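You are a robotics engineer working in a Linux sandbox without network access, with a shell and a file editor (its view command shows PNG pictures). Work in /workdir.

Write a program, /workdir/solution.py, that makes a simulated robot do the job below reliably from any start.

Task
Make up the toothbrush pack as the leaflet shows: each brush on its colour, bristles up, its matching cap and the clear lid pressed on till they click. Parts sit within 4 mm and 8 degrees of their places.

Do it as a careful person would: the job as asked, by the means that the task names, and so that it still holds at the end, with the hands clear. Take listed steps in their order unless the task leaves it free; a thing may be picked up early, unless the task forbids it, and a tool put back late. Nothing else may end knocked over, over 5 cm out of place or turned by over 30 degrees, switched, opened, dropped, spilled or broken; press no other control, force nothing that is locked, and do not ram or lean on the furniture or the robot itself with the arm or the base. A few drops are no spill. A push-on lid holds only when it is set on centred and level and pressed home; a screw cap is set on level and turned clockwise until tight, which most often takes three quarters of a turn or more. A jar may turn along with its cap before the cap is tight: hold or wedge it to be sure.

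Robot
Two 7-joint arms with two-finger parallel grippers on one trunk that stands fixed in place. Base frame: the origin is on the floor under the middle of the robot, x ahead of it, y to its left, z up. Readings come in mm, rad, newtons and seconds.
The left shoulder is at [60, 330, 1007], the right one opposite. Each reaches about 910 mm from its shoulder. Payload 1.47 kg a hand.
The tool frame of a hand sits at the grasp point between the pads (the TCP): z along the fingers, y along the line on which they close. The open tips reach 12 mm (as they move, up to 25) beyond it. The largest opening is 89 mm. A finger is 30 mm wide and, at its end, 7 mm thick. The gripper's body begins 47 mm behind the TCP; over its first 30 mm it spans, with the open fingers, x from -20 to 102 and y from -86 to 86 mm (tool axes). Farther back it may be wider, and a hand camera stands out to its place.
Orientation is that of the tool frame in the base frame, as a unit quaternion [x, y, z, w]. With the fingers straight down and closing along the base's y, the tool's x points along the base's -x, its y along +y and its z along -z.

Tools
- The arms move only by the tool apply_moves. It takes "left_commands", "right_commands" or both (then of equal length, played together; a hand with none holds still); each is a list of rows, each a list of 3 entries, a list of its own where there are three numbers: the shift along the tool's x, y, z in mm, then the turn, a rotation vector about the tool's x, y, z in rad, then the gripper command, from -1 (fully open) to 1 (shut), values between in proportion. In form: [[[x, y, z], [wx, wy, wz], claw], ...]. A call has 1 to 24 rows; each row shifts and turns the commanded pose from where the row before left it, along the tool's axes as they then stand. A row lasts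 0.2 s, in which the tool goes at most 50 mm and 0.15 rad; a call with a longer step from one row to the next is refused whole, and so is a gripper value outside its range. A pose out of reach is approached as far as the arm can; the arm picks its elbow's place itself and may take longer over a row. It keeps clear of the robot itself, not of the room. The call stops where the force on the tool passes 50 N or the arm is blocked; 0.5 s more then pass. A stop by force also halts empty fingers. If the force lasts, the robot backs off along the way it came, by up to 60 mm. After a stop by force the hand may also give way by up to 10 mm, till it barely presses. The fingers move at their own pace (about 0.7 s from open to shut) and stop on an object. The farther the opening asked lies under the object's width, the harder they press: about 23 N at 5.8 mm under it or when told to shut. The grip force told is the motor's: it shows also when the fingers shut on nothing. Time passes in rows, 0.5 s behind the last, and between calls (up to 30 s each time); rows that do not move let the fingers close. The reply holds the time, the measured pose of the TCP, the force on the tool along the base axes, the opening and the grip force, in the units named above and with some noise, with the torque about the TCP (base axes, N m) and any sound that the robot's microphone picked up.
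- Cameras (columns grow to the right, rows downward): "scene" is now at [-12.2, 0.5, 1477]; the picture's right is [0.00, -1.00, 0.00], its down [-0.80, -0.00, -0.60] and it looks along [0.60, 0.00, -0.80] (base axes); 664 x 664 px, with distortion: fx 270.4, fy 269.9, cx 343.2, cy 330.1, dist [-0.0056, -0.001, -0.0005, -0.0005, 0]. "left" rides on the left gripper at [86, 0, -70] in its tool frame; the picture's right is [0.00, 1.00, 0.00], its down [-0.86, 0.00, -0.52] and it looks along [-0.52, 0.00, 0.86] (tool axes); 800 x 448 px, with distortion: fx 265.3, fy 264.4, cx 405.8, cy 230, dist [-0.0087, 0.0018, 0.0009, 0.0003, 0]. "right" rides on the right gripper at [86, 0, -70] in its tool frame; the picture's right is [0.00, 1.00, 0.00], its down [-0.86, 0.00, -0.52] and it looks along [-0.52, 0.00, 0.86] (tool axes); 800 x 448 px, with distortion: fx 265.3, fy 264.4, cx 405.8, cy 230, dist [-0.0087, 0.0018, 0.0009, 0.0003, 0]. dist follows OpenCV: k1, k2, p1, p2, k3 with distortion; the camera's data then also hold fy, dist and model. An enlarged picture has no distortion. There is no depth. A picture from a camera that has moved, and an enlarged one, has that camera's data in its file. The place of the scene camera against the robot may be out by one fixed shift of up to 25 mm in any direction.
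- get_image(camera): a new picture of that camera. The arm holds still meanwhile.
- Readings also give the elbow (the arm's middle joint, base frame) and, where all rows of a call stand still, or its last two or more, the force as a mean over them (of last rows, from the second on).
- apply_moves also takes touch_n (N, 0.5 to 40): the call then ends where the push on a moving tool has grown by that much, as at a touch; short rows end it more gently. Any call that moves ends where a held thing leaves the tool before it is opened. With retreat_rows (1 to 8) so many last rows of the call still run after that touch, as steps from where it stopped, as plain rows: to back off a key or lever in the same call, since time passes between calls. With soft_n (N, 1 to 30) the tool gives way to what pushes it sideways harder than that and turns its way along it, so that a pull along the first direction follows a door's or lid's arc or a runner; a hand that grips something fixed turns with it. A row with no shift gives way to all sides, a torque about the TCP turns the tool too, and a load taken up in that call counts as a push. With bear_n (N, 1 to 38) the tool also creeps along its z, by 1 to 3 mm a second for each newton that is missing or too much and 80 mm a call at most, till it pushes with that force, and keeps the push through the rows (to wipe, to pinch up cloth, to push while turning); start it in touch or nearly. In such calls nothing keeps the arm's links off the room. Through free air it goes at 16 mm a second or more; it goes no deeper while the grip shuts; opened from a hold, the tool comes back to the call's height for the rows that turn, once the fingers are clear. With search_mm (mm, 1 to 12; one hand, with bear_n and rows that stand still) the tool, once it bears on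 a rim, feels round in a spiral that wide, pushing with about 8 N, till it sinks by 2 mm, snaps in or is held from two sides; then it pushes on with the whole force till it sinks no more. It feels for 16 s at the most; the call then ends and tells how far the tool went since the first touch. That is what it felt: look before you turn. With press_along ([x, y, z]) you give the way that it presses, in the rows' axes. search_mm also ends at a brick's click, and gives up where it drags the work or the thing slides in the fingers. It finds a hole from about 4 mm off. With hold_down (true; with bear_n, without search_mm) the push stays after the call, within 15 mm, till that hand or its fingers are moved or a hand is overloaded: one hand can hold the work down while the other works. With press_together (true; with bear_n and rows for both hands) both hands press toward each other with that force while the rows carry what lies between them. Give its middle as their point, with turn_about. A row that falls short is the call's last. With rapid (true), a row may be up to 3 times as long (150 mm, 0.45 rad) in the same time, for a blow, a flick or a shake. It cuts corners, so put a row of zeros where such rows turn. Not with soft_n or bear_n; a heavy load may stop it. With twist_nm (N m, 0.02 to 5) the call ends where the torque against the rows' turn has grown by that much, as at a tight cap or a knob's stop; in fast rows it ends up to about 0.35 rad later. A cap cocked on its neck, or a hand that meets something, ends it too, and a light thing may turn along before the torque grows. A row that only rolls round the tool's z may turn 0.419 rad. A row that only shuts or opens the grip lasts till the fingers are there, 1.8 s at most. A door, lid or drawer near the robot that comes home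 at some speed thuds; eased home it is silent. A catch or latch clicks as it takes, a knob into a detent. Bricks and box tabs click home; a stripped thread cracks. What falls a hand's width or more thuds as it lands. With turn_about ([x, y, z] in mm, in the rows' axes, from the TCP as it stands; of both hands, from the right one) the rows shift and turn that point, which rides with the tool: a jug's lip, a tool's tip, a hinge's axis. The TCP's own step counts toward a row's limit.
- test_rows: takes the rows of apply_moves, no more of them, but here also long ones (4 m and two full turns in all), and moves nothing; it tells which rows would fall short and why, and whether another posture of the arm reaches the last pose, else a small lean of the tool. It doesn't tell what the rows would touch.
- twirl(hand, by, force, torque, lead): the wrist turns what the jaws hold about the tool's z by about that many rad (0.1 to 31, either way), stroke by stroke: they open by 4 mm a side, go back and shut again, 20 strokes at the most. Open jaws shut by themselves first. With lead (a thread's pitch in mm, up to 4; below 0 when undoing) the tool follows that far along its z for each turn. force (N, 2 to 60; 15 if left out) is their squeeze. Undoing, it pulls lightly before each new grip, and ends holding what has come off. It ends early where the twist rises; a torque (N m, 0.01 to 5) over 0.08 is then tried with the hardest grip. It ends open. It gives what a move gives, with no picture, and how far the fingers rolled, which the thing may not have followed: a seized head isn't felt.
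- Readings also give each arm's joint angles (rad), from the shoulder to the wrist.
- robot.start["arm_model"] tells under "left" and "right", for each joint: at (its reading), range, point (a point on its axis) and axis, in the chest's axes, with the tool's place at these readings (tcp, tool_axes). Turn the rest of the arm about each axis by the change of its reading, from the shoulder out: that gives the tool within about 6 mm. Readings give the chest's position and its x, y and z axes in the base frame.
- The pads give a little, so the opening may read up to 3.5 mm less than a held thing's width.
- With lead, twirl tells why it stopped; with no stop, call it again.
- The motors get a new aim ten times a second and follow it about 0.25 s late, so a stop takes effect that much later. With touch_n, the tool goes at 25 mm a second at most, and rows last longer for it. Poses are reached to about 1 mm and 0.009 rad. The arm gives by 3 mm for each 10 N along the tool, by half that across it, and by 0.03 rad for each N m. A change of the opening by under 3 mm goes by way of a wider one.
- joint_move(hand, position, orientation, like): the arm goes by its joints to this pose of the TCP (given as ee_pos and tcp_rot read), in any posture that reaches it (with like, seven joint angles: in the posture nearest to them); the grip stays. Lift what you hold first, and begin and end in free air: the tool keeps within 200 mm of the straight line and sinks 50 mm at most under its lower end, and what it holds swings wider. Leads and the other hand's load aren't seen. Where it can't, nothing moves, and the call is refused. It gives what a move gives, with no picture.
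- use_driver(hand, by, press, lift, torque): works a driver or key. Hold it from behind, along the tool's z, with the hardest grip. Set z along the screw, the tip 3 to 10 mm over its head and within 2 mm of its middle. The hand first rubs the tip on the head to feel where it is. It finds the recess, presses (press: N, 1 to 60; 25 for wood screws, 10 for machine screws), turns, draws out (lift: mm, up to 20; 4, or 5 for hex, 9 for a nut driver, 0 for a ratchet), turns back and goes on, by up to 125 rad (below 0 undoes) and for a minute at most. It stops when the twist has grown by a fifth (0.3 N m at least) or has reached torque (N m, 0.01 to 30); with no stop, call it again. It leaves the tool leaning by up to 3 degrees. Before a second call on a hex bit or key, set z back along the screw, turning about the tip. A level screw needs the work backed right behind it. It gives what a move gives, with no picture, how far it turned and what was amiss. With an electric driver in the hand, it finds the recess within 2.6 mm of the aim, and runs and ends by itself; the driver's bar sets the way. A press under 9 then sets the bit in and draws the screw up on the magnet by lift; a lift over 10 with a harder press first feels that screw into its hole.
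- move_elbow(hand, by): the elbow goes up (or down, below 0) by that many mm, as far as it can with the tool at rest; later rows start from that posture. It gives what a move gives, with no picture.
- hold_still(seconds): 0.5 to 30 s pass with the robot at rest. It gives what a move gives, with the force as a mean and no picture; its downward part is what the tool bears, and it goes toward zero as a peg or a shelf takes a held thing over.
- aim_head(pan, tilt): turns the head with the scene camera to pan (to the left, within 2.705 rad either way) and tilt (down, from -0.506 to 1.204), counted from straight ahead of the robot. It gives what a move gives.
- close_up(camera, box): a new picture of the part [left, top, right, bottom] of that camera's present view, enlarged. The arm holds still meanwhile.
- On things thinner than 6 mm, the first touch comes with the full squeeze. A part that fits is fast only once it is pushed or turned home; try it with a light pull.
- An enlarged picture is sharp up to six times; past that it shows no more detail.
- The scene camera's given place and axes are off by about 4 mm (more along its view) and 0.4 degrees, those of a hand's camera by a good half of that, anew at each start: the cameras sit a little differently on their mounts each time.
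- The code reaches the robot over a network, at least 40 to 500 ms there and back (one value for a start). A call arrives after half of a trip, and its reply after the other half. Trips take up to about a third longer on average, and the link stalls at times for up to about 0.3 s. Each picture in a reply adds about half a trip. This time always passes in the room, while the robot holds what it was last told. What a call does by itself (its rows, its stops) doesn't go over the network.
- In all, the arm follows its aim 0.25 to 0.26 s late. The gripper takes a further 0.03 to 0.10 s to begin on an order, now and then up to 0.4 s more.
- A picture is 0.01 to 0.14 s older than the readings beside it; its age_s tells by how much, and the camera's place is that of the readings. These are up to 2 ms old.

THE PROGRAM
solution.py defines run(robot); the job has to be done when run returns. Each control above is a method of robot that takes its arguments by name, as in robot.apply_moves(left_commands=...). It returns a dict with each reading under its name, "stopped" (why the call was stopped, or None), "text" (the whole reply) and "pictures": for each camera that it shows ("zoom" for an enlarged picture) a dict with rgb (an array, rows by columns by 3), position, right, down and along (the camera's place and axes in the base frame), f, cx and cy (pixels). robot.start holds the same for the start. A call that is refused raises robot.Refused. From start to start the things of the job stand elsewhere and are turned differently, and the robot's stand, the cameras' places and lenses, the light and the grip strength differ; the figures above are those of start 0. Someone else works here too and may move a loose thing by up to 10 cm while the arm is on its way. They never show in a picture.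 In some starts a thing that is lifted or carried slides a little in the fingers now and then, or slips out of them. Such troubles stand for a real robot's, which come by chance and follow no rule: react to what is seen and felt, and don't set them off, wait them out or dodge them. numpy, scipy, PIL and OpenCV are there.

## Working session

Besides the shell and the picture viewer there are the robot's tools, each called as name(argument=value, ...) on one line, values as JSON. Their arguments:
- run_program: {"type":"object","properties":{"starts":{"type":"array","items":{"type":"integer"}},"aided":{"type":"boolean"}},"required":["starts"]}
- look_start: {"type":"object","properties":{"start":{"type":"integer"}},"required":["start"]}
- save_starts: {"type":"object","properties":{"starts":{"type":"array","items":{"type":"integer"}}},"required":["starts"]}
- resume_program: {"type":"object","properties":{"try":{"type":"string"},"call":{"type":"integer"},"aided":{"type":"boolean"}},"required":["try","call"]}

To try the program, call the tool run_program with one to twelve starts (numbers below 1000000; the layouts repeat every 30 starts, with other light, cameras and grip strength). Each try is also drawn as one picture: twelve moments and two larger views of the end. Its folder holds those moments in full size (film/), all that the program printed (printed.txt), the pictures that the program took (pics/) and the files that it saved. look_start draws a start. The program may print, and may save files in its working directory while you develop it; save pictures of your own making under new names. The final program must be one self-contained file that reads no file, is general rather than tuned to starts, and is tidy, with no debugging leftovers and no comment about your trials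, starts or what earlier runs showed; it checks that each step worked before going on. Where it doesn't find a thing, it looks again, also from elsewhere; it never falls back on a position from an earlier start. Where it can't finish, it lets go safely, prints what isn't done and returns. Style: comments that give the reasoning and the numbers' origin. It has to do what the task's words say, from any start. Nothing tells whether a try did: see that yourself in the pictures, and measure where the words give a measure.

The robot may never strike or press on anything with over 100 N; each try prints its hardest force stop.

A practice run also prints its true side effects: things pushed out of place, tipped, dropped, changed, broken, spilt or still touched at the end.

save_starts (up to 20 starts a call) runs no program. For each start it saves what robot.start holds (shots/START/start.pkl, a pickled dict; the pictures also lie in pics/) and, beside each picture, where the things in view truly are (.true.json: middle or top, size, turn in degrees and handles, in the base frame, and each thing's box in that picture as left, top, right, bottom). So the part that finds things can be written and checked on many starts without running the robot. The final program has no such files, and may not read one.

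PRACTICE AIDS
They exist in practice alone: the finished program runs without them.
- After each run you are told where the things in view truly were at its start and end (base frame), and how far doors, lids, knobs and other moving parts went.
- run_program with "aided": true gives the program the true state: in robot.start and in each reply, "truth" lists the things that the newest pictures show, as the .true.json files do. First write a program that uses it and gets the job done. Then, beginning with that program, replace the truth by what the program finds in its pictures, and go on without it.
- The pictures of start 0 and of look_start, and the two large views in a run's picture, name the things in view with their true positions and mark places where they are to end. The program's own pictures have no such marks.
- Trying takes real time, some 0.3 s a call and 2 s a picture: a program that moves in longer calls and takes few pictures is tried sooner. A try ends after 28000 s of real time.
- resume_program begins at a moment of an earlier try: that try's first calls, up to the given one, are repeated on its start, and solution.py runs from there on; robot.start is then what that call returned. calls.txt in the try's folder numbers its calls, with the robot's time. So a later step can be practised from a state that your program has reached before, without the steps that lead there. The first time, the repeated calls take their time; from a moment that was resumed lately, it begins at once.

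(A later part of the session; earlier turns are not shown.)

```bash
cd /workdir && cat dev/f_job.py
```

```text
# ---------------------------------------------------------------- the job

BASE, HANDLE = Base(), Handle()
WORK_X = 640.0                     # here both arms reach all of the pack with upright fingers
WORK_YAW = -np.pi / 2              # the heads point to the right, the side of the caps
# Where a hand looks for things, as (x, y toward its own side): each picture covers the table
# from 150 mm inward of that point to 400 mm outward, but for two corners behind the fingers.
LOOKOUTS = [(695, 115), (720, 340), (680, -70), (600, 200), (780, 200)]
LEVEL = [10, 10, 0.2, 0.001, 0.001, 0.1]     # spreads for a thing that lies level at a known height


class Job:
    def __init__(self, robot):
        self.left, self.right = self.hands = Hand(robot, "left"), Hand(robot, "right")
        self.table, self.felt = TABLE, False
        self.base = self.work = None   # the base's pose, and where it is worked on
        self.laid = set()              # the colours that lay right at the last look
        self.askew = {}                # the poses of those that lay nearly right
        self.capped = set()            # the colours whose cap has clicked
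        self.last = {}                 # where parts were last let go, by name
        self.lid_home = None           # the tool's pose at the lid's first place, once it has left it
        # The caps lie with their mouths toward the base, give or take a quarter turn: their yaw, by colour.
        self.cap_yaw = dict.fromkeys(Base.LANES, WORK_YAW)
        self.blocked = Counter()       # how often a finger has landed on something, by the part's name
        self.closed = False

    @property
    def clear(self):
        """Finger tips at this height pass over everything: the lid's handle is 54 mm high."""
        return self.table + 75

    def level(self, base):
        """The base's pose put flat on the table; one picture tells its height to 10 mm at best."""
        return Pose.flat([*base.p[:2], self.table + Base.FLOOR], base.yaw)

    def use(self, hand):
        """Gets the other hand out of this one's way."""
        for other in self.hands:
            if other is not hand and not other.parked:
                other.park(self.clear)
        return hand

    # ------------------------------------------------------------ finding things

    def view_from(self, hand, tool, points=None):
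        hand.travel(tool.shifted(Z * max(0.0, self.clear - tool(TIP * Z)[2])), self.clear)
        hand.view = hand.look(points)
        return hand.view

    def survey(self, hand, x, y):
        hand.opening = OPEN
        target = np.array([x, hand.sign * y, self.table])
        hand.overview = self.view_from(hand, hand.viewpoint(target, 340, -hand.sign * np.pi / 2))

    def guesses(self, hand, shape):
        """Rough poses, the likeliest first; it looks anew, and from elsewhere, as they run out."""
        if shape.name in self.last:
            yield self.last.pop(shape.name)
        doubtful = []
        for lookout in [None] + LOOKOUTS:
            if lookout:
                self.survey(hand, *lookout)
            for pose, score in spot(shape, [hand.overview], self.table):
                if score > 0.65:
                    yield pose
                elif lookout:
                    doubtful.append((score, pose))
        for _, pose in sorted(doubtful, key=lambda find: -find[0])[:4]:
            yield pose

    def locate(self, hand, shape, measure):
        for guess in self.guesses(hand, shape):
            try:
                pose = measure(hand, shape, guess)
            except OutOfReach:
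                continue
            if pose:
                return pose
        raise Trouble(f"the {shape.name} is nowhere to be seen, right side up")

    def stereo(self, hand, shape, pose, distance, heading, pitch, spreads, rolls=(0,)):
        """Measures a thing from above and then at a slant, which tells its height.
        Of the rolls about its length it takes the one that fits best."""
        views = []
        for lean in (0.0, 0.5):
            views.append(self.view_from(hand, hand.viewpoint(pose.p, distance, heading, pitch, lean), pose(shape.extent)))
            guesses = [Pose.flat(pose.p, pose.yaw) @ Pose(R=turn(roll * X)) for roll in rolls]
            pose, share = max((fit(shape, guess, views, spreads, 10) for guess in guesses), key=lambda result: result[1])
            if share < 0.3:
                return None
        return pose

    def measure_base(self, hand, shape, pose):
        """From straight above, in a picture that shows the brushes too."""
        heading = pose.yaw + (np.pi if hand is self.right else 0)
        if not hand.can_face(pose.p, heading):
            heading += np.pi
        hand.opening = 40          # the fingers then hide neither the rim nor the brushes' ribs
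        tool = hand.viewpoint(pose.p + 12 * turn(heading * Z) @ X, 255, heading)
        view = self.view_from(hand, tool, pose(shape.extent))
        sure = self.felt and hand.mount is not None
        pose, share = fit(shape, self.level(pose), [view], LEVEL if sure else np.add(LEVEL, [0, 0, 10, 0, 0, 0]), 12)
        return Pose.flat(pose.p, pose.yaw) if share > 0.35 else None

    def measure_brush(self, hand, shape, pose):
        hand.opening = 30
        pose = self.stereo(hand, shape, pose, 220, pose.yaw, LOOK_DOWN, [10, 10, 10, 0.002, 0.05, 0.1])
        return pose if pose and any(find_mark(hand.view, pose, mark, 2)[1] > LIKE for mark in shape.marks) else None

    def measure_cap(self, hand, shape, pose):
        hand.opening = 36
        if np.cos(pose.yaw - self.cap_yaw[shape.colour]) < 0:
            pose = pose.nudged([0, 0, 0, 0, 0, np.pi])
        return self.stereo(hand, shape, pose, 180, pose.yaw + np.pi, 0.0, [10, 10, 5, 0.002, 0.002, 0.2], (0, np.pi / 2))

    def measure_lid(self, hand, shape, pose):
        """From straight above, where an error in its height doesn't shift its middle."""
        hand.opening = 50
        for _ in range(3):
            heading = min(pose.yaw, pose.yaw + np.pi, key=lambda yaw: abs(hand.twist(fingers_down(pose.p, yaw)) - 0.3))
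            view = self.view_from(hand, hand.viewpoint(pose.p, 170, heading), pose(shape.extent))
            fits = [fit(shape, find, [view], [10, 10, 5, 0.002, 0.002, 0.2], 3) for find, _ in spot(shape, [view], self.table)]
            guess, (pose, share) = pose, max(fits, key=lambda result: result[1], default=(pose, 0))
            if share < 0.72:
                return None
            if np.linalg.norm((pose.p - guess.p)[:2]) < 6:
                break
        return pose if np.cos(pose.yaw - heading) > 0 else pose.nudged([0, 0, 0, 0, 0, np.pi])

    # ------------------------------------------------------------ gripping and letting go

    def pick(self, hand, shape, pose, tool, opening, width):
        """Grips the part with the tool there. Gives the part's pose in the tool frame."""
        tool = hand.leaning(tool, tool(TIP * Z))
        hand.opening = opening
        hand.travel(tool.shifted(30 * Z), self.clear - 10)
        # A finger that lands on a part stops 9 mm short or more; less is the surface beside it.
        if hand.touch(tool, 3, 4) > 7 and hand.touch(tool, 3, 2) > 7:
            self.blocked[shape.name] += 1
            raise Trouble(f"a finger landed on something at the {shape.name}")
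        hand.open_to(0)
        gap = hand.gap
        if abs(gap - width) > 2.6:
            self.blocked[shape.name] += gap > 3        # on nothing: it has been moved, and the grip may do
            self.let_go(hand)
            raise Trouble(f"the fingers shut to {gap:.1f} mm at the {shape.name}")
        hand.source = hand.pose
        return squared(hand.pose.inv() @ pose)

    def let_go(self, hand, retreat=30 * Z):
        """Opens only so far that the fingers leave the neighbours alone, and rises. The squeeze
        is eased first, or they would spring open; by under 3 mm they would go wider on the way."""
        hand.source = None
        hand.open_to(hand.gap - 1.3)
        hand.open_to(hand.gap + 3.9)
        hand.move(hand.aim.shifted(retreat), step=15)

    def set_down(self, hand, tool):
        hand.travel(tool.shifted(20 * Z), tool(TIP * Z)[2] + 50, step=30)
        hand.touch(tool.shifted(-8 * Z))
        self.let_go(hand)

    # ------------------------------------------------------------ the base

    def find_base(self, hand):
        self.last[BASE.name] = self.base
        self.base = self.locate(self.use(hand), BASE, self.measure_base)

    def first_look(self):
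        """Finds the base, and its work place halfway between the two trays."""
        for hand in self.hands:
            self.survey(hand, *LOOKOUTS[0])
        finds = spot(BASE, [hand.overview for hand in self.hands], self.table)
        self.base = finds[0][0] if finds else self.locate(self.use(self.left), BASE, self.measure_base)
        # The trays' inner edges lie 120 mm from the brushes' middles and 40 mm from the caps'.
        edges = []
        for hand, kind, margin in ((self.left, Brush, 120), (self.right, Cap, 40)):
            ys = [pose.p[1] for colour in Base.LANES for pose, _ in spot(kind(colour), [hand.overview], self.table)[:1]]
            edges += [np.median(ys) - hand.sign * margin] if len(ys) > 2 else []
        y = np.mean(edges) if len(edges) == 2 else self.base.p[1]
        # The left hand works on all of the pack: on the right side that must stand nearer.
        self.work = Pose.flat([WORK_X + 0.45 * min(y, 0), y, 0], WORK_YAW)

    def at_work_place(self):
        """The trays leave 50 mm at each end, and a cap needs 35 mm before the heads."""
        off = self.work.inv() @ self.base
        return -25 < off.p[0] < 12 and abs(off.p[1]) < 35 and abs(off.yaw) < 0.12

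    def slide_base(self):
        """Pinches the rim and slides the base to the middle of the free table, then turns it there."""
        start = self.level(self.base)
        shift, swing = (self.work.p - start.p) * (X + Y), wrap(self.work.yaw - start.yaw)
        track = [start.shifted(t * shift) for t in np.linspace(0, 1, 2 + int(np.linalg.norm(shift) / 5))]
        track += [Pose.flat(track[-1].p, start.yaw + t * swing) for t in np.linspace(0, 1, 2 + int(abs(swing) / 0.05))[1:]]
        plans = []
        # Beside a brush's handle there is no room for a finger, beside its neck there is.
        places = Base.BARE_X[1:] if self.laid else Base.BARE_X
        for hand, x, side, heading, pitch in product(self.hands, places, (-1, 1), (0, np.pi), (0, 0.15, -0.15)):
            pinch = fingers_down(np.array([x, side * (Base.HALF[1] - 1.5), FINGER_HALF * abs(pitch)]), heading, pitch)
            tools = list(takewhile(lambda tool: hand.reaches(tool) and tool(CAMERA + 30 * X)[0] < FAR,
                                   (pose @ pinch for pose in track)))
            if tools:
                plans.append(((len(tools), -abs(pitch), -max(map(hand.stretch, tools))), hand, tools))
        if not plans:
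            raise Trouble("no hand reaches the base's rim")
        _, hand, tools = max(plans, key=lambda plan: plan[0])
        self.use(hand).opening = 11 if self.laid else 24
        hand.travel(tools[0].shifted(25 * Z), self.clear)
        high = hand.touch(tools[0].shifted(-12 * Z), 2, 3) - 12
        if abs(high) > (3 if self.felt else 11):
            raise Trouble("the base's floor was not felt beside its rim")
        lift = (high + 0.8) * Z             # just off the floor that the inner finger has felt
        hand.move(tools[0].shifted(lift))
        hand.open_to(0)
        if not 1.5 < hand.gap < 4.5:        # the rim is 3 mm thick
            hand.open_to(11)
            raise Trouble("the base's rim is not between the fingers")
        why = hand.send([tool.shifted(lift) for tool in tools], touch_n=15)
        self.base = hand.pose @ tools[0].inv() @ start
        hand.open_to(11)
        hand.move(hand.aim.shifted(40 * Z), step=15)
        if why:
            raise Trouble(f"the base got stuck: {why}")

    def feel_floor(self):
        hand, base = self.use(self.left), self.level(self.base)
        tool = fingers_down(base([Base.BARE_X[0], 0, 0]), base.yaw)
        hand.opening = 0
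        hand.travel(tool.shifted(16 * Z), self.clear)
        short, height = hand.touch(tool.shifted(-12 * Z), 1.5, 1.5), hand.tips[2]
        self.find_base(hand)               # had it been moved meanwhile, that was the table
        if not 1 < short < 23 or base.distance(self.level(self.base))[0] > 12:
            raise Trouble("the base's floor was not felt where it was seen")
        self.table, self.felt = height - Base.FLOOR, True

    def calibrate_camera(self, hand):
        """The parts fit to about 1 mm, and the camera's place is told to 2 or 3."""
        base = self.level(self.base)
        patches = base(corners((45, 76, 0)) + Base.PATCH_X * X)
        self.use(hand).opening = OPEN
        views = [self.view_from(hand, hand.viewpoint(patches.mean(0), distance, hand.sign * (swing - np.pi / 2), pitch), patches)
                 for distance, swing, pitch in ((300, 0, 0.3), (220, -1.2, -0.1), (220, 1.3, 0.1), (175, 0, 0.3))]
        mount, base, misses = calibrate(BASE, base, views)
        if max(misses) > 0.4:
            self.felt = False              # a wrong height would do that too
            raise Trouble("the pictures of the base don't agree with each other")
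        hand.mount, self.base = mount, Pose.flat(base.p, base.yaw)
        hand.overview.camera = hand.overview.told.nudged(mount)

    # ------------------------------------------------------------ the brushes

    def seat(self, colour):
        """A brush's place. With its cap it is then in the middle, its tail 1.5 mm off the end wall."""
        return self.base @ Pose([-1, Base.LANES[colour], Base.SEAT + Brush.HALF[2]])

    def resting(self, colour):
        """A cap's weight tips its brush over the front clip by 6 degrees."""
        return self.seat(colour).nudged(np.array([0, 0, 0.7, 0, 0.1, 0]) * (colour in self.capped))

    def inspect(self, hand):
        """Measures the base and sees which brushes lie right and which still show their bristles."""
        self.find_base(hand)
        passed, self.laid, self.askew = self.laid, set(), {}
        for colour in Base.LANES:
            brush, seat = Brush(colour), self.resting(colour)
            pose, share = fit(brush, seat, [hand.view], [4, 3, 0.3, 0.002, 0.02, 0.04], 6)
            ribs, tufts = (find_mark(hand.view, pose, mark, 2)[1] > LIKE for mark in Brush.marks)
            off = seat.inv() @ pose
            if ribs and tufts:
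                self.capped.discard(colour)
            # The task allows 4 mm, at the brush and at its cap. One that has passed gets a little
            # more than a new one, or the measurement's noise would have it fail by turns.
            limit = 2.9 if colour in passed else 2.2
            if ribs and abs(off.p[0]) < limit and abs(off.p[1]) < 1.8 and abs(off(78 * X)[1]) < limit:
< truncated lines 276-302 >
....06 else held

    def lay_brush(self, colour):
        hand, brush = self.use(self.left), Brush(colour)
        pose = self.locate(hand, brush, self.measure_brush)
        # Between the two rows of clips. If it lies raised, on rails or clips, the grip is deep enough
        # to keep it should it slide, and leans so that the camera sees its bristles.
        depth, pitch = (7, 0.25) if pose.p[2] > self.table + 15 else (3, 0)
        tips = pose([(-22, -32, -12)[self.blocked[brush.name] % 3], 0, -depth])
        held = self.pick(hand, brush, pose, fingers_down(tips, pose.yaw, pitch), 18, 2 * Brush.HALF[1])
        # It is carried low, 10 mm over the other brushes' bristles, so that a slip does no harm.
        hand.travel(self.seat(colour).shifted(16 * Z) @ held.inv(), self.table + 41, step=30)
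        view = hand.look(self.base(BASE.extent))
        held = self.check_grip(hand, brush, held, view, [5, 2, 5, 0.002, 0.1, 0.005])
        self.track_base(view)
        tool = self.seat(colour) @ held.inv()
        hand.move(tool.shifted(14 * Z), step=15)
        hand.move(tool.shifted(9 * Z), step=5)
        # On top of the clips it stops 7 mm high; the next look will show that.
        hand.touch(tool.shifted(-4 * Z), 1.5, 2)
        self.let_go(hand)

    def track_base(self, view):
        pose, share = fit(BASE, self.base, [view], LEVEL, 8)
        if share < 0.3:
            raise Trouble("the base is no longer where it was")
        self.base = Pose.flat(pose.p, pose.yaw)

    # ------------------------------------------------------------ the caps

    def hold_brush(self, colour):
        """Shut fingers press the handle between its clips, which holds the base too. They lean
        back so far that the other hand's camera stays 15 mm off this wrist; their lower corner bears."""
        hand, pitch = self.left, 0.43
        tips = self.seat(colour)([Base.BARE_X[0] - 4, 0, Brush.HALF[2] + FINGER_HALF * np.sin(pitch)])
        hand.opening = 0
        hand.travel(fingers_down(tips + 15 * Z, self.base.yaw + np.pi, -pitch), self.clear)
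        hand.move(fingers_down(tips + 4 * Z, self.base.yaw + np.pi, -pitch), step=10)
        hand.send([hand.aim] * 6, bear_n=7, hold_down=True, press_along=(-hand.pose.R[2]).tolist())
        if abs(hand.tips[2] - tips[2]) > 3:
            raise Trouble(f"the {colour} brush was not felt in its place")

    def spare_place(self):
        """For a cap: crosswise on the free table before the heads, its mouth away from the robot."""
        return self.base @ Pose.flat([Base.HALF[0] + 21, 0, Cap.HALF[2] - Base.FLOOR], -np.pi / 2)

    def cap_grip(self, hand, cap, pose):
        """Chooses a grip with room among the other caps and the lid, and another after each failure.
        Gives the tool's pose, the width between the fingers and whether the cap can be pushed on so."""
        level, upright = Pose.flat(pose.p, pose.yaw), pose.R[2, 2] > 0.7
        length, width = 2 * Cap.HALF[[0, 1 if upright else 2]] + 0.5
        boxes = [(find.shifted(Cap.HALF[2] * Z), Cap.HALF[:2]) for colour in set(Base.LANES) - self.capped - {cap.colour}
                 for find, _ in spot(Cap(colour), [hand.overview], self.table)[:1]]
        boxes += [(find.shifted(-Handle.HEIGHT * Z), Handle.LID_HALF)      # light on a tray scores up to 0.83
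                  for find, score in spot(HANDLE, [hand.overview], self.table) if score > 0.85]

        def room(grip):
            return min(finger_room(grip[0], grip[1] + 6, boxes), 2.5)

        # Gripped high and toward the closed end, it shows its mouth and passes between the other brushes.
        # The rounded edges let a finger into a gap that is 1.5 mm too narrow.
        usual = [(fingers_down(level([x, y, 0.5]), pose.yaw + np.pi, 0.1), width, True) for x in (6, 2, 10) for y in (0, -2, 2)]
        usual = [grip for grip in usual if upright and hand.can_face(pose.p, pose.yaw + np.pi) and room(grip) > -1.5]
        # Any other grip, by a corner or by the ends, serves only to take it to the spare place.
        spare, others = self.spare_place(), []
        for offsets, ways, span in ((np.outer((0, -22, 22), X), (np.pi, 0), width),
                                    (np.outer((0, 12, -12), Y), (np.pi / 2, -np.pi / 2), length)):
            ways = [way for way in ways if hand.can_face(pose.p, pose.yaw + way)]
            if ways:
                way = min(ways, key=lambda way: abs(hand.twist(fingers_down(spare.p, spare.yaw + way))))
                others += [(fingers_down(level(offset + 0.5 * Z), pose.yaw + way), span, False) for offset in offsets]
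        grips = sorted(usual, key=room, reverse=True)[:1] + sorted(others, key=room, reverse=True)
        return grips[self.blocked[cap.name] % len(grips)]

    def move_cap(self, hand, cap, pose, tool, width):
        """Takes it to the spare place, the other way round where the wrist can't turn so far."""
        held = self.pick(hand, cap, Pose.flat(pose.p, pose.yaw), tool, width + 6, width)
        place = self.spare_place()
        if not hand.can_face(place.p, heading_of(place @ held.inv())):
            place = place.nudged([0, 0, 0, 0, 0, np.pi])
        self.last[cap.name], self.cap_yaw[cap.colour], self.blocked[cap.name] = place, place.yaw, 0
        self.set_down(hand, place @ held.inv())

    def stand_cap_up(self, hand, cap, pose):
        """Grips a cap that lies on its wide side by its ends and pitches it by 72 degrees; past 51 it
        falls upright. At both pitches the fingers' corners and the camera just clear what is below."""
        heading = max(pose.yaw + np.pi / 2, pose.yaw - np.pi / 2, key=np.sin)
        start, end = (fingers_down(pose.p + rise * Z, heading, pitch) @ Pose([2.5, 0, 3]) for pitch, rise in ((-0.35, 0), (0.9, 3.5)))
        self.pick(hand, cap, pose, start, 2 * Cap.HALF[0] + 6.5, 2 * Cap.HALF[0] + 0.5)
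        self.last[cap.name] = pose
        self.set_down(hand, end)

    def fit_cap(self, colour):
        hand, cap, brush = self.use(self.right), Cap(colour), Brush(colour)
        if self.blocked[cap.name]:
            self.survey(hand, *LOOKOUTS[0])
        pose = self.locate(hand, cap, self.measure_cap)
        self.cap_yaw[colour] = pose.yaw
        off = self.spare_place().inv() @ pose
        if pose.R[2, 2] < 0.7 and abs(off.p[1]) < 6 and abs(np.sin(off.yaw)) < 0.2:
            return self.stand_cap_up(hand, cap, pose)
        tool, width, usual = self.cap_grip(hand, cap, pose)
        if not usual:
            return self.move_cap(hand, cap, pose, tool, width)
        self.hold_brush(colour)
        held = self.pick(hand, cap, pose, tool, width + 6, width)
        # Home, its 2 mm end wall meets the head, and it is centred on head and bristles.
        home = Pose([Brush.HALF[0] + 2 - Cap.HALF[0], 0, 4.4])
        before = 2 * Cap.HALF[0] - 2       # so far out, its mouth is at the head's tip
        hand.travel(self.seat(colour) @ home.shifted([before + 12, 0, 7]) @ held.inv(), self.table + 43, step=30)
        held = self.check_grip(hand, cap, held, hand.look((hand.pose @ held)(cap.extent)), [0.02, 2, 5, 0.002, 0.002, 0.005])
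        view = hand.look(self.base(corners((60, 76, 0)) + 85 * X))
        self.track_base(view)
        head, _ = fit(brush, self.seat(colour), [view], [3, 1, 0.1, 0.002, 0.002, 0.015], 4)
        if find_mark(view, head, Brush.TUFTS, 1)[1] < LIKE:
            raise Trouble(f"the {brush.name}'s bristles are not seen")

        def tool(out, dy=0.0, dz=0.0):
            return head @ home.shifted([out, dy, dz]) @ held.inv()

        # The picture hardly shows how far it has slid down; set on the base's rim, it is felt.
        hand.move(tool(before + 6, 0, 3), step=10)
        if hand.touch(tool(before + 6, 0, -7), 1.5, 1.5) < 1:
            raise Trouble(f"the {cap.name} was not felt on the base's rim")
        cap_pose = hand.pose @ held
        held = hand.pose.inv() @ cap_pose.shifted(Z * (self.table + Base.FLOOR + Base.RIM + Cap.HALF[2] - cap_pose.p[2]))
        # The head has 1.2 mm of room in the cap each way; where it is blocked, it tries beside.
        clicks = hand.clicks
        for beside in ((0, 0), (0, 1.2), (1.1, 0), (-1.1, 0), (0, -1.0)):
            hand.move(tool(before + 7, *beside), step=5)
            hand.move(tool(before + 3, *beside), step=5)
            if hand.touch(tool(before - 8, *beside), 3, 2) < 2.5:
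                hand.touch(tool(-3, *beside), 4, 3)
                if hand.clicks == clicks:
                    hand.touch(tool(-8, *beside), 6, 1.5)
            if hand.clicks > clicks:
                self.capped.add(colour)
                self.let_go(hand, 15 * self.base.R[:, 0] + 25 * Z)
                self.left.move(self.left.aim.shifted(30 * Z), step=10)
                return
        hand.move(tool(before + 10), step=10)
        self.cap_yaw[colour] += np.pi      # perhaps that was its closed end
        raise Trouble(f"the {cap.name} did not go on")

    # ------------------------------------------------------------ the lid

    def fit_lid(self):
        hand = self.use(self.right)
        pose = self.locate(hand, HANDLE, self.measure_lid)
        place = self.base @ Pose.flat([0, 0, Handle.TOP], np.pi)
        # The grip is as deep as the roof allows. The wrist leans back only if the pack stands far off.
        pitch = next((pitch for pitch in (0, 0.12) if hand.reaches(fingers_down(place.p + 40 * Z, place.yaw, pitch), 10)), 0.25)
        depth = Handle.HEIGHT - 1.5 - FINGER_HALF * pitch
        held = self.pick(hand, HANDLE, pose, fingers_down(pose(-depth * Z), pose.yaw, pitch), 40, 2 * Handle.HALF[1])
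        hand.source = self.lid_home = self.lid_home or hand.source
        # The lid's edge passes 15 mm over the tipped-up brush tails.
        carry = place.p[2] + 45 - depth
        # Nothing can be measured well through the lid, so it waits aside while the other hand looks.
        hand.travel(self.lid_home.shifted((carry - self.lid_home(TIP * Z)[2]) * Z), carry, step=25)
        hand.parked = True
        self.inspect(self.left)
        self.left.park(self.clear)
        if self.missing() != ["the lid"] or not self.at_work_place():
            self.lid_home = None
            return self.set_down(hand, hand.source)
        place = self.base @ Pose.flat([0, 0, Handle.TOP], np.pi)
        tool = place @ held.inv()
        hand.travel(tool.shifted(42 * Z), carry, step=25)
        # Its end has to pass behind the wall at the brushes' tails, 17 mm high, with about 1 mm to spare.
        for back, height in ((0.4, 34), (2.0, 21)):
            goal = tool.shifted(back * place.R[:, 0])
            hand.move(goal.shifted(height * Z), step=5)
            hand.touch(goal.shifted(11 * Z), 2, 2.5)
            if hand.touch(goal.shifted(-3 * Z), 2, 1.5) < 13:
                break
        self.last[HANDLE.name] = place
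        self.let_go(hand)
        self.press_lid(place)

    def press_lid(self, place):
        """The lid has 1 mm to spare inside the rim, about what the arm errs by, so it often lands with
        a side on the rim. Shut fingers feel its height, push it till it has dropped in, and press."""
        hand = self.use(min(self.hands, key=lambda hand: hand.stretch(fingers_down(place.p))))
        hand.opening, clicks = 0, hand.clicks

        def tool(point):
            return fingers_down(place(point), place.yaw)

        for side in (Y, -Y, X, -X, None):
            hand.travel(tool(18 * Z), place.p[2] + 18, step=25)
            # Inside the rim it is felt 2 mm high, with one side on the rim 4 mm, with more of them 7 mm.
            hand.touch(tool(9 * Z), 1.5, 2)
            hand.touch(tool(2.3 * Z), 1.2, 0.8)
            height = hand.tips[2] - place.p[2]
            if height > 13:
                raise Trouble(f"the lid stands on something, {height:.0f} mm too high")
            for force in (18, 26) * int(height < 3.1):     # it clicks at 16 N at the most
                if hand.touch(tool(-14 * Z), force, 2) < 8:
                    raise Trouble("the lid's handle is not where it was let go")
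                if hand.clicks > clicks:
                    break
            hand.move(hand.aim.shifted(16 * Z), step=10)
            if hand.clicks > clicks:
                self.closed = True
                return
            if side is not None:                   # the finger's end pushes the handle to 3 mm past its place
                meet = side * (Handle.HALF + [FINGER_HALF, 7, 0]) + (height - 6) * Z
                hand.travel(tool(meet + 8 * side), place.p[2] + 18, step=12)
                hand.touch(tool(meet - 3 * side), 4, 1.2)
                hand.move(tool(meet + 5 * side), step=5)
        raise Trouble("the lid did not click")

    # ------------------------------------------------------------ the whole

    def missing(self):
        return ([f"the {colour} brush" for colour in Base.LANES if colour not in self.laid]
                + [f"the {colour} cap" for colour in Base.LANES if colour not in self.capped]
                + ["the lid"] * (not self.closed))

    def advance(self):
        """Looks at the pack and does the first thing that is still to do, in the leaflet's order."""
        if self.work is None:
            return self.first_look()
        if self.lid_home:                  # the lid is about and may be in the way
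            return self.fit_lid()
        self.inspect(self.right if self.left.parked and not self.right.parked else self.left)
        if not self.at_work_place():
            return self.slide_base()
        if not self.felt:
            self.feel_floor()
        for hand in self.hands[::-1]:
            if hand.mount is None:
                return self.calibrate_camera(hand)
        for colour in Base.LANES:
            if colour not in self.laid:
                return self.straighten(colour) if colour in self.askew else self.lay_brush(colour)
        for colour in Base.LANES:
            if colour not in self.capped:
                return self.fit_cap(colour)
        return self.fit_lid()

    def recover(self):
        """Puts back what is still held, and takes both hands away."""
        for hand in self.hands[::-1]:
            if hand.source:
                self.set_down(hand, hand.source)
            if not hand.parked:
                hand.park(self.clear)


def run(robot):
    job = Job(robot)
    for hand in job.hands:
        hand.park()
    troubles, troubled = 0, False
    for _ in range(60):                    # the job takes 14 steps when all goes well
        try:
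            if troubled or job.closed:
                job.recover()
            if job.closed or troubles > MAX_TROUBLES:
                break
            troubled = False
            job.advance()
        except (Trouble, robot.Refused) as trouble:
            print(f"Trouble: {trouble}")
            troubles, troubled = troubles + 1, True
    print("The pack is made up." if job.closed else "Not done: " + ", ".join(job.missing()))


MAX_TROUBLES = 12
```

```bash
cd /workdir && sed -n 270,306p dev/f_job.py; cat dev/d_hand.py
```

```text
            if ribs and tufts:
                self.capped.discard(colour)
            # The task allows 4 mm, at the brush and at its cap. One that has passed gets a little
            # more than a new one, or the measurement's noise would have it fail by turns.
            limit = 2.9 if colour in passed else 2.2
            if ribs and abs(off.p[0]) < limit and abs(off.p[1]) < 1.8 and abs(off(78 * X)[1]) < limit:
                self.laid.add(colour)
            elif ribs and share > 0.3 and abs(off.p[1]) < 4:
                self.askew[colour] = pose
            elif share > 0.2:
                self.last[brush.name] = pose

    def straighten(self, colour):
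        """Pinches a brush that lies nearly right, high up, where the fingers spare its neighbours."""
        hand, pose = self.use(self.left), self.askew[colour]
        held = self.pick(hand, Brush(colour), pose, fingers_down(pose([-22, 0, -2]), pose.yaw), 18, 2 * Brush.HALF[1])
        goal = self.resting(colour)
        goal.p[2] = pose.p[2]
        hand.move(hand.aim.shifted(2 * Z), goal.shifted(2 * Z) @ held.inv(), step=3)
        hand.touch(goal @ held.inv(), 1.5, 1)
        self.let_go(hand)

    def check_grip(self, hand, shape, held, view, spreads):
        """Sees where a held part sits now. Sideways it can only be midway between the fingers:
        what the picture has it off by is an error in the camera's place, and is taken out."""
        seen, share = fit(shape, hand.pose @ held, [view], spreads, 8)
        if share < 0.3:
            raise Trouble(f"the {shape.name} is not seen between the fingers")
        seen = hand.pose.inv() @ seen
        hand.mount[0] -= seen.p[1]
        view.camera = view.told.nudged(hand.mount)
        shift, angle = held.distance(squared(seen))
        return squared(seen) if shift > 2 or angle > 0.06 else held

    def lay_brush(self, colour):
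        hand, brush = self.use(self.left), Brush(colour)
        pose = self.locate(hand, brush, self.measure_brush)

# ---------------------------------------------------------------- the hands

OPEN = 89.0                        # the largest opening
TIP = 24.5                         # the finger tips beyond the TCP at the small openings used here
FINGER_HALF = 15.0                 # half a finger's width
CAMERA = np.array([86.0, 0, -70])  # the hand camera in the tool frame
SIGHT = np.array([-0.52, 0, 0.86])  # the way it looks
LOOK_DOWN = 0.245                  # the pitch at which the picture's clear part looks straight down
PARK = np.array([430.0, 380.0, 950.0])
# From the arm model: the wrist joint lies 247 mm behind the TCP and 76 mm off the tool's axis,
# and 649 mm from the shoulder when the arm is straight.
WRIST_BACK, WRIST_OFF, STRAIGHT = 247.0, 76.0, 649.0


class Trouble(Exception):
    """A step did not go as planned; the caller looks again and retries."""


class OutOfReach(Trouble):
    pass


def fingers_down(point, heading=0.0, pitch=0.0, roll=0.0):
    """The tool with the middle of its finger tips at the point and its camera's side toward the
    heading. A pitch above 0 leans the wrist away from that side, a roll leans it sideways."""
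    R = turn(heading * Z) @ turn(roll * X) @ np.diag([1.0, -1, -1]) @ turn(pitch * Y)
    return Pose(point - TIP * R[:, 2], R)


def heading_of(tool):
    return np.arctan2(tool.R[0, 1], -tool.R[1, 1])


def squared(held):
    """A part's pose in the tool frame once the pads have centred it and squared it up."""
    across = held.R[:, abs(held.R[1]).argmax()]
    R = turn(np.cross(across, np.sign(across[1]) * Y))
    return Pose((TIP * Z + R @ (held.p - TIP * Z)) * (X + Z), R @ held.R)


def gripper_blocks(gap):
    """The gripper as boxes in the tool frame: each finger's tip, shank and link, and the body."""
    tip, y = 25 - 13 * (gap / OPEN) ** 2, gap / 2
    boxes = [grid((-15.5, 15.5), (y, y + 7.5), (tip, tip - 40)), grid((-15.5, 15.5), (y + 2, y + 15), (tip - 17, tip - 45)),
             np.vstack([grid((-19, 19), (y + 3, y + 21), [tip - 38]), grid((-19, 19), (y, y + 23), [tip - 50]),
                        grid((-19, 19), (10, 52), [-47])])]
    return [box * [1, side, 1] for box in boxes for side in (-1, 1)] + [grid((-38, 38), (-50, 50), (-47, -80))]


def finger_room(tool, opening, boxes):
    """The least gap between the fingers and upright boxes, each (the middle of its top, half sizes)."""
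    xs, y = np.linspace(-FINGER_HALF, FINGER_HALF, 7), opening / 2
    # A finger is 7 mm thick at its end and twice that from 10 mm up.
    points = tool(np.vstack([grid(xs, (-y - 7, -y, y, y + 7), [TIP]), grid(xs, (-y - 14, y + 14), [TIP - 10])]))
    gaps = [np.c_[abs(top.inv()(points)[:, :2]) - half, points[:, 2] - top.p[2]].max(1).min() for top, half in boxes]
    return min(gaps, default=np.inf)


class Hand:
    def __init__(self, robot, side):
        self.robot, self.side = robot, side
        self.sign = 1 if side == "left" else -1
        chest = Pose(robot.start["chest position"], np.transpose(robot.start["chest axes"]))
        self.shoulder = chest(robot.start["arm_model"][side]["point"][0])
        self.mount = None              # the correction of the camera's place
        self.view = None               # its latest picture
        self.overview = None           # its latest wide picture of the table
        self.source = None             # the tool's pose that would put back what it holds
        self.parked = False
        self.clicks = 0
        self.slack = 14.0              # how far short of straight the arm is kept; it grows where that was too little
        self.read(robot.start)
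        self.opening = self.gap
        self.skew = np.eye(3)          # the commanded orientation is skew @ the measured one
        self.aim = self.pose           # where the commanded pose puts the tool, on average

    def read(self, reply):
        def get(name):
            return reply[f"{self.side}_{name}"]
        self.pose = Pose(get("ee_pos"), Rotation.from_quat(get("tcp_rot")).as_matrix())
        self.gap = get("finger_gap")
        self.clicks += any(line.startswith("heard") and ("snap" in line or "click" in line)
                           for line in reply["text"].splitlines())
        return reply

    @property
    def tips(self):
        return self.pose(TIP * Z)

    def stretch(self, tool):
        """How far the wrist joint is from the shoulder with the tool there."""
        local = tool.R.T @ (tool.p - self.shoulder) - WRIST_BACK * Z
        return np.hypot(np.hypot(local[0], local[1]) - WRIST_OFF, local[2])

    def twist(self, tool):
        """About where the last joint stands with the tool there: 0 with the camera on the side
        away from the shoulder. It can't pass +-3.05."""
        local = tool.R.T @ (tool.p - self.shoulder) - WRIST_BACK * Z
        return np.arctan2(local[1], local[0])

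    def reaches(self, tool, spare=0.0):
        return self.stretch(tool) < STRAIGHT - self.slack - spare and abs(self.twist(tool)) < 2.8

    def leaning(self, tool, about, least=0.0, spare=0.0):
        """The tool leaned back toward the shoulder, about that point, till the arm reaches it."""
        axis = np.cross(-Z, unit((about - self.shoulder) * (X + Y)))
        for angle in np.arange(least, 0.7, 0.02):
            R = turn(angle * axis)
            leaned = Pose(about + R @ (tool.p - about), R @ tool.R)
            if self.reaches(leaned, spare):
                return leaned
        raise OutOfReach(f"the {self.side} hand can't reach {about.round()}")

    def can_face(self, point, heading):
        return abs(self.twist(fingers_down(point, heading))) < 2.6

    def send(self, poses, **options):
        """One row for each pose. Gives why the rows were stopped, or None."""
        self.parked, aim, why = False, self.aim, None
        claw = float(np.clip(1 - 2 * self.opening / OPEN, -1, 1))
        while poses and not why:
            rows = []
            for pose in poses[:24]:
                rows.append([((pose.p - aim.p) @ self.skew @ aim.R).tolist(), turn_vector(aim.R.T @ pose.R).tolist(), claw])
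                aim = pose
            poses = poses[24:]
            why = self.read(self.robot.apply_moves(**{f"{self.side}_commands": rows}, **options))["stopped"]
        if aim.distance(self.pose)[1] < 0.03:
            self.skew = self.skew @ aim.R @ self.pose.R.T
        # A small miss is half a lasting offset, which the next call makes up for, and half chance.
        miss = self.pose.p - aim.p
        self.aim = self.pose if why or np.linalg.norm(miss) > 4 else self.pose.shifted(-miss / 2)
        if self.source and self.gap < 6:
            self.source = None
            raise Trouble(f"the {self.side} hand has lost what it held")
        return why

    def path(self, start, goal, step, pivot=TIP * Z):
        """Poses that take the pivot along a straight line, by at most `step` mm a row, easing in
        and out. The tool turns the way round that keeps the last joint off its stop."""
        swing = wrap(heading_of(goal) - heading_of(start))
        swing += 2 * np.pi * np.round((self.twist(goal) - self.twist(start) - swing) / (2 * np.pi))
        rest = turn_vector((turn(swing * Z) @ start.R).T @ goal.R)
        a, b = start(pivot), goal(pivot)
        angle = abs(swing) + np.linalg.norm(rest)
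        length = np.linalg.norm(b - a) + angle * np.linalg.norm(pivot)
        count = int(np.ceil(1.3 * max(length / step, angle / min(0.14, step / 100), 0.1)))
        poses = []
        for t in np.arange(1, count + 1) / count:
            t -= 0.28 * np.sin(2 * np.pi * t) / (2 * np.pi)
            R = turn(t * swing * Z) @ start.R @ turn(t * rest)
            poses.append(Pose(a + t * (b - a) - R @ pivot, R))
        return poses

    def move(self, *goals, step=45.0):
        """Through free air. Two more rows let the lagging arm come to rest. An arm that was
        stretched on the way may end beside the goal; it then makes up the rest."""
        for _ in range(2):
            poses = [self.aim]
            for goal in goals:
                poses += self.path(poses[-1], goal, step)
            why = self.send(poses[1:] + [goal] * 2)
            if why:
                raise Trouble(f"the {self.side} hand was stopped: {why}")
            shift, angle = self.pose.distance(goal)
            if shift < 4 and angle < 0.03:
                return
            goals = [goal]
        if shift > 8 or angle > 0.06:
            self.slack = min(self.slack + 8, 40)
            raise OutOfReach(f"the {self.side} hand can't reach {goal.p.round()}")

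    def travel(self, goal, height, step=45.0):
        """Up, across and down, with the finger tips no lower than that height on the way across."""
        def raised(tool):
            return tool.shifted(Z * max(0.0, height - tool(TIP * Z)[2]))
        self.move(raised(self.aim), raised(goal), goal, step=step)

    def touch(self, goal, force=2.0, step=2.5):
        """Slowly toward the goal, till the push grows by that force. Gives how many mm it fell short."""
        way = unit(goal.p - self.aim.p)
        self.send(self.path(self.aim, goal, step), touch_n=force)
        return (goal.p - self.pose.p) @ way

    def open_to(self, opening):
        self.opening, aim = opening, self.aim
        self.send([aim])
        self.aim = aim

    def park(self, height=None):
        """Out of the other hand's way, in the plain posture with the elbow up. From a place near
        the table it goes by way of that height."""
        point, heading = PARK * [1, self.sign, 1], heading_of(self.pose)
        goal = fingers_down(point, heading if height and self.can_face(point, heading) else -self.sign * np.pi / 2)
        if height:
            self.travel(goal, height)
        away = goal.p - self.shoulder
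        like = [-self.sign * np.arctan2(away[1], away[0]), 0.3, 0, 1.8, 0, 1.2, self.sign * self.twist(goal)]
        self.read(self.robot.joint_move(hand=self.side, position=goal.p.tolist(), like=[float(q) for q in like],
                                        orientation=Rotation.from_matrix(goal.R).as_quat().tolist()))
        self.aim, self.skew, self.parked = self.pose, goal.R @ self.pose.R.T, True

    def viewpoint(self, target, distance, heading, pitch=LOOK_DOWN, lean=0.0):
        """The tool pose that has the target in the camera's clear part, above the fingers."""
        R = fingers_down(np.zeros(3), heading if self.can_face(target, heading) else heading + np.pi, pitch).R
        return self.leaning(Pose(target - R @ (CAMERA + distance * turn(0.3 * Y) @ SIGHT), R), target, lean, 15)

    def look(self, points=None):
        """A picture from this hand: whole, or enlarged round the points."""
        blocks = [self.pose(block) for block in gripper_blocks(self.gap)]
        if points is None:
            return View(self.robot.get_image(camera=self.side)["pictures"][self.side], self.mount, blocks)
        lens = self.robot.start["pictures"][self.side]
        size = np.array(lens["rgb"].shape[1::-1], float)
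        local = (self.pose.inv()(points) - CAMERA) @ np.c_[Y, np.cross(SIGHT, Y), SIGHT]
        pixels = np.clip(local[:, :2] / np.maximum(local[:, 2:], 1) * lens["f"] + [lens["cx"], lens["cy"]], 0, size)
        # The box has the picture's own shape; past six times there is no more detail.
        half = size / 2 * np.clip((np.ptp(pixels, axis=0) / size).max(), 1 / 6, 1)
        middle = np.clip((pixels.min(0) + pixels.max(0)) / 2, half, size - half)
        box = np.round(np.r_[middle - half, middle + half]).astype(int).tolist()
        return View(self.robot.close_up(camera=self.side, box=box)["pictures"]["zoom"], self.mount, blocks)
```

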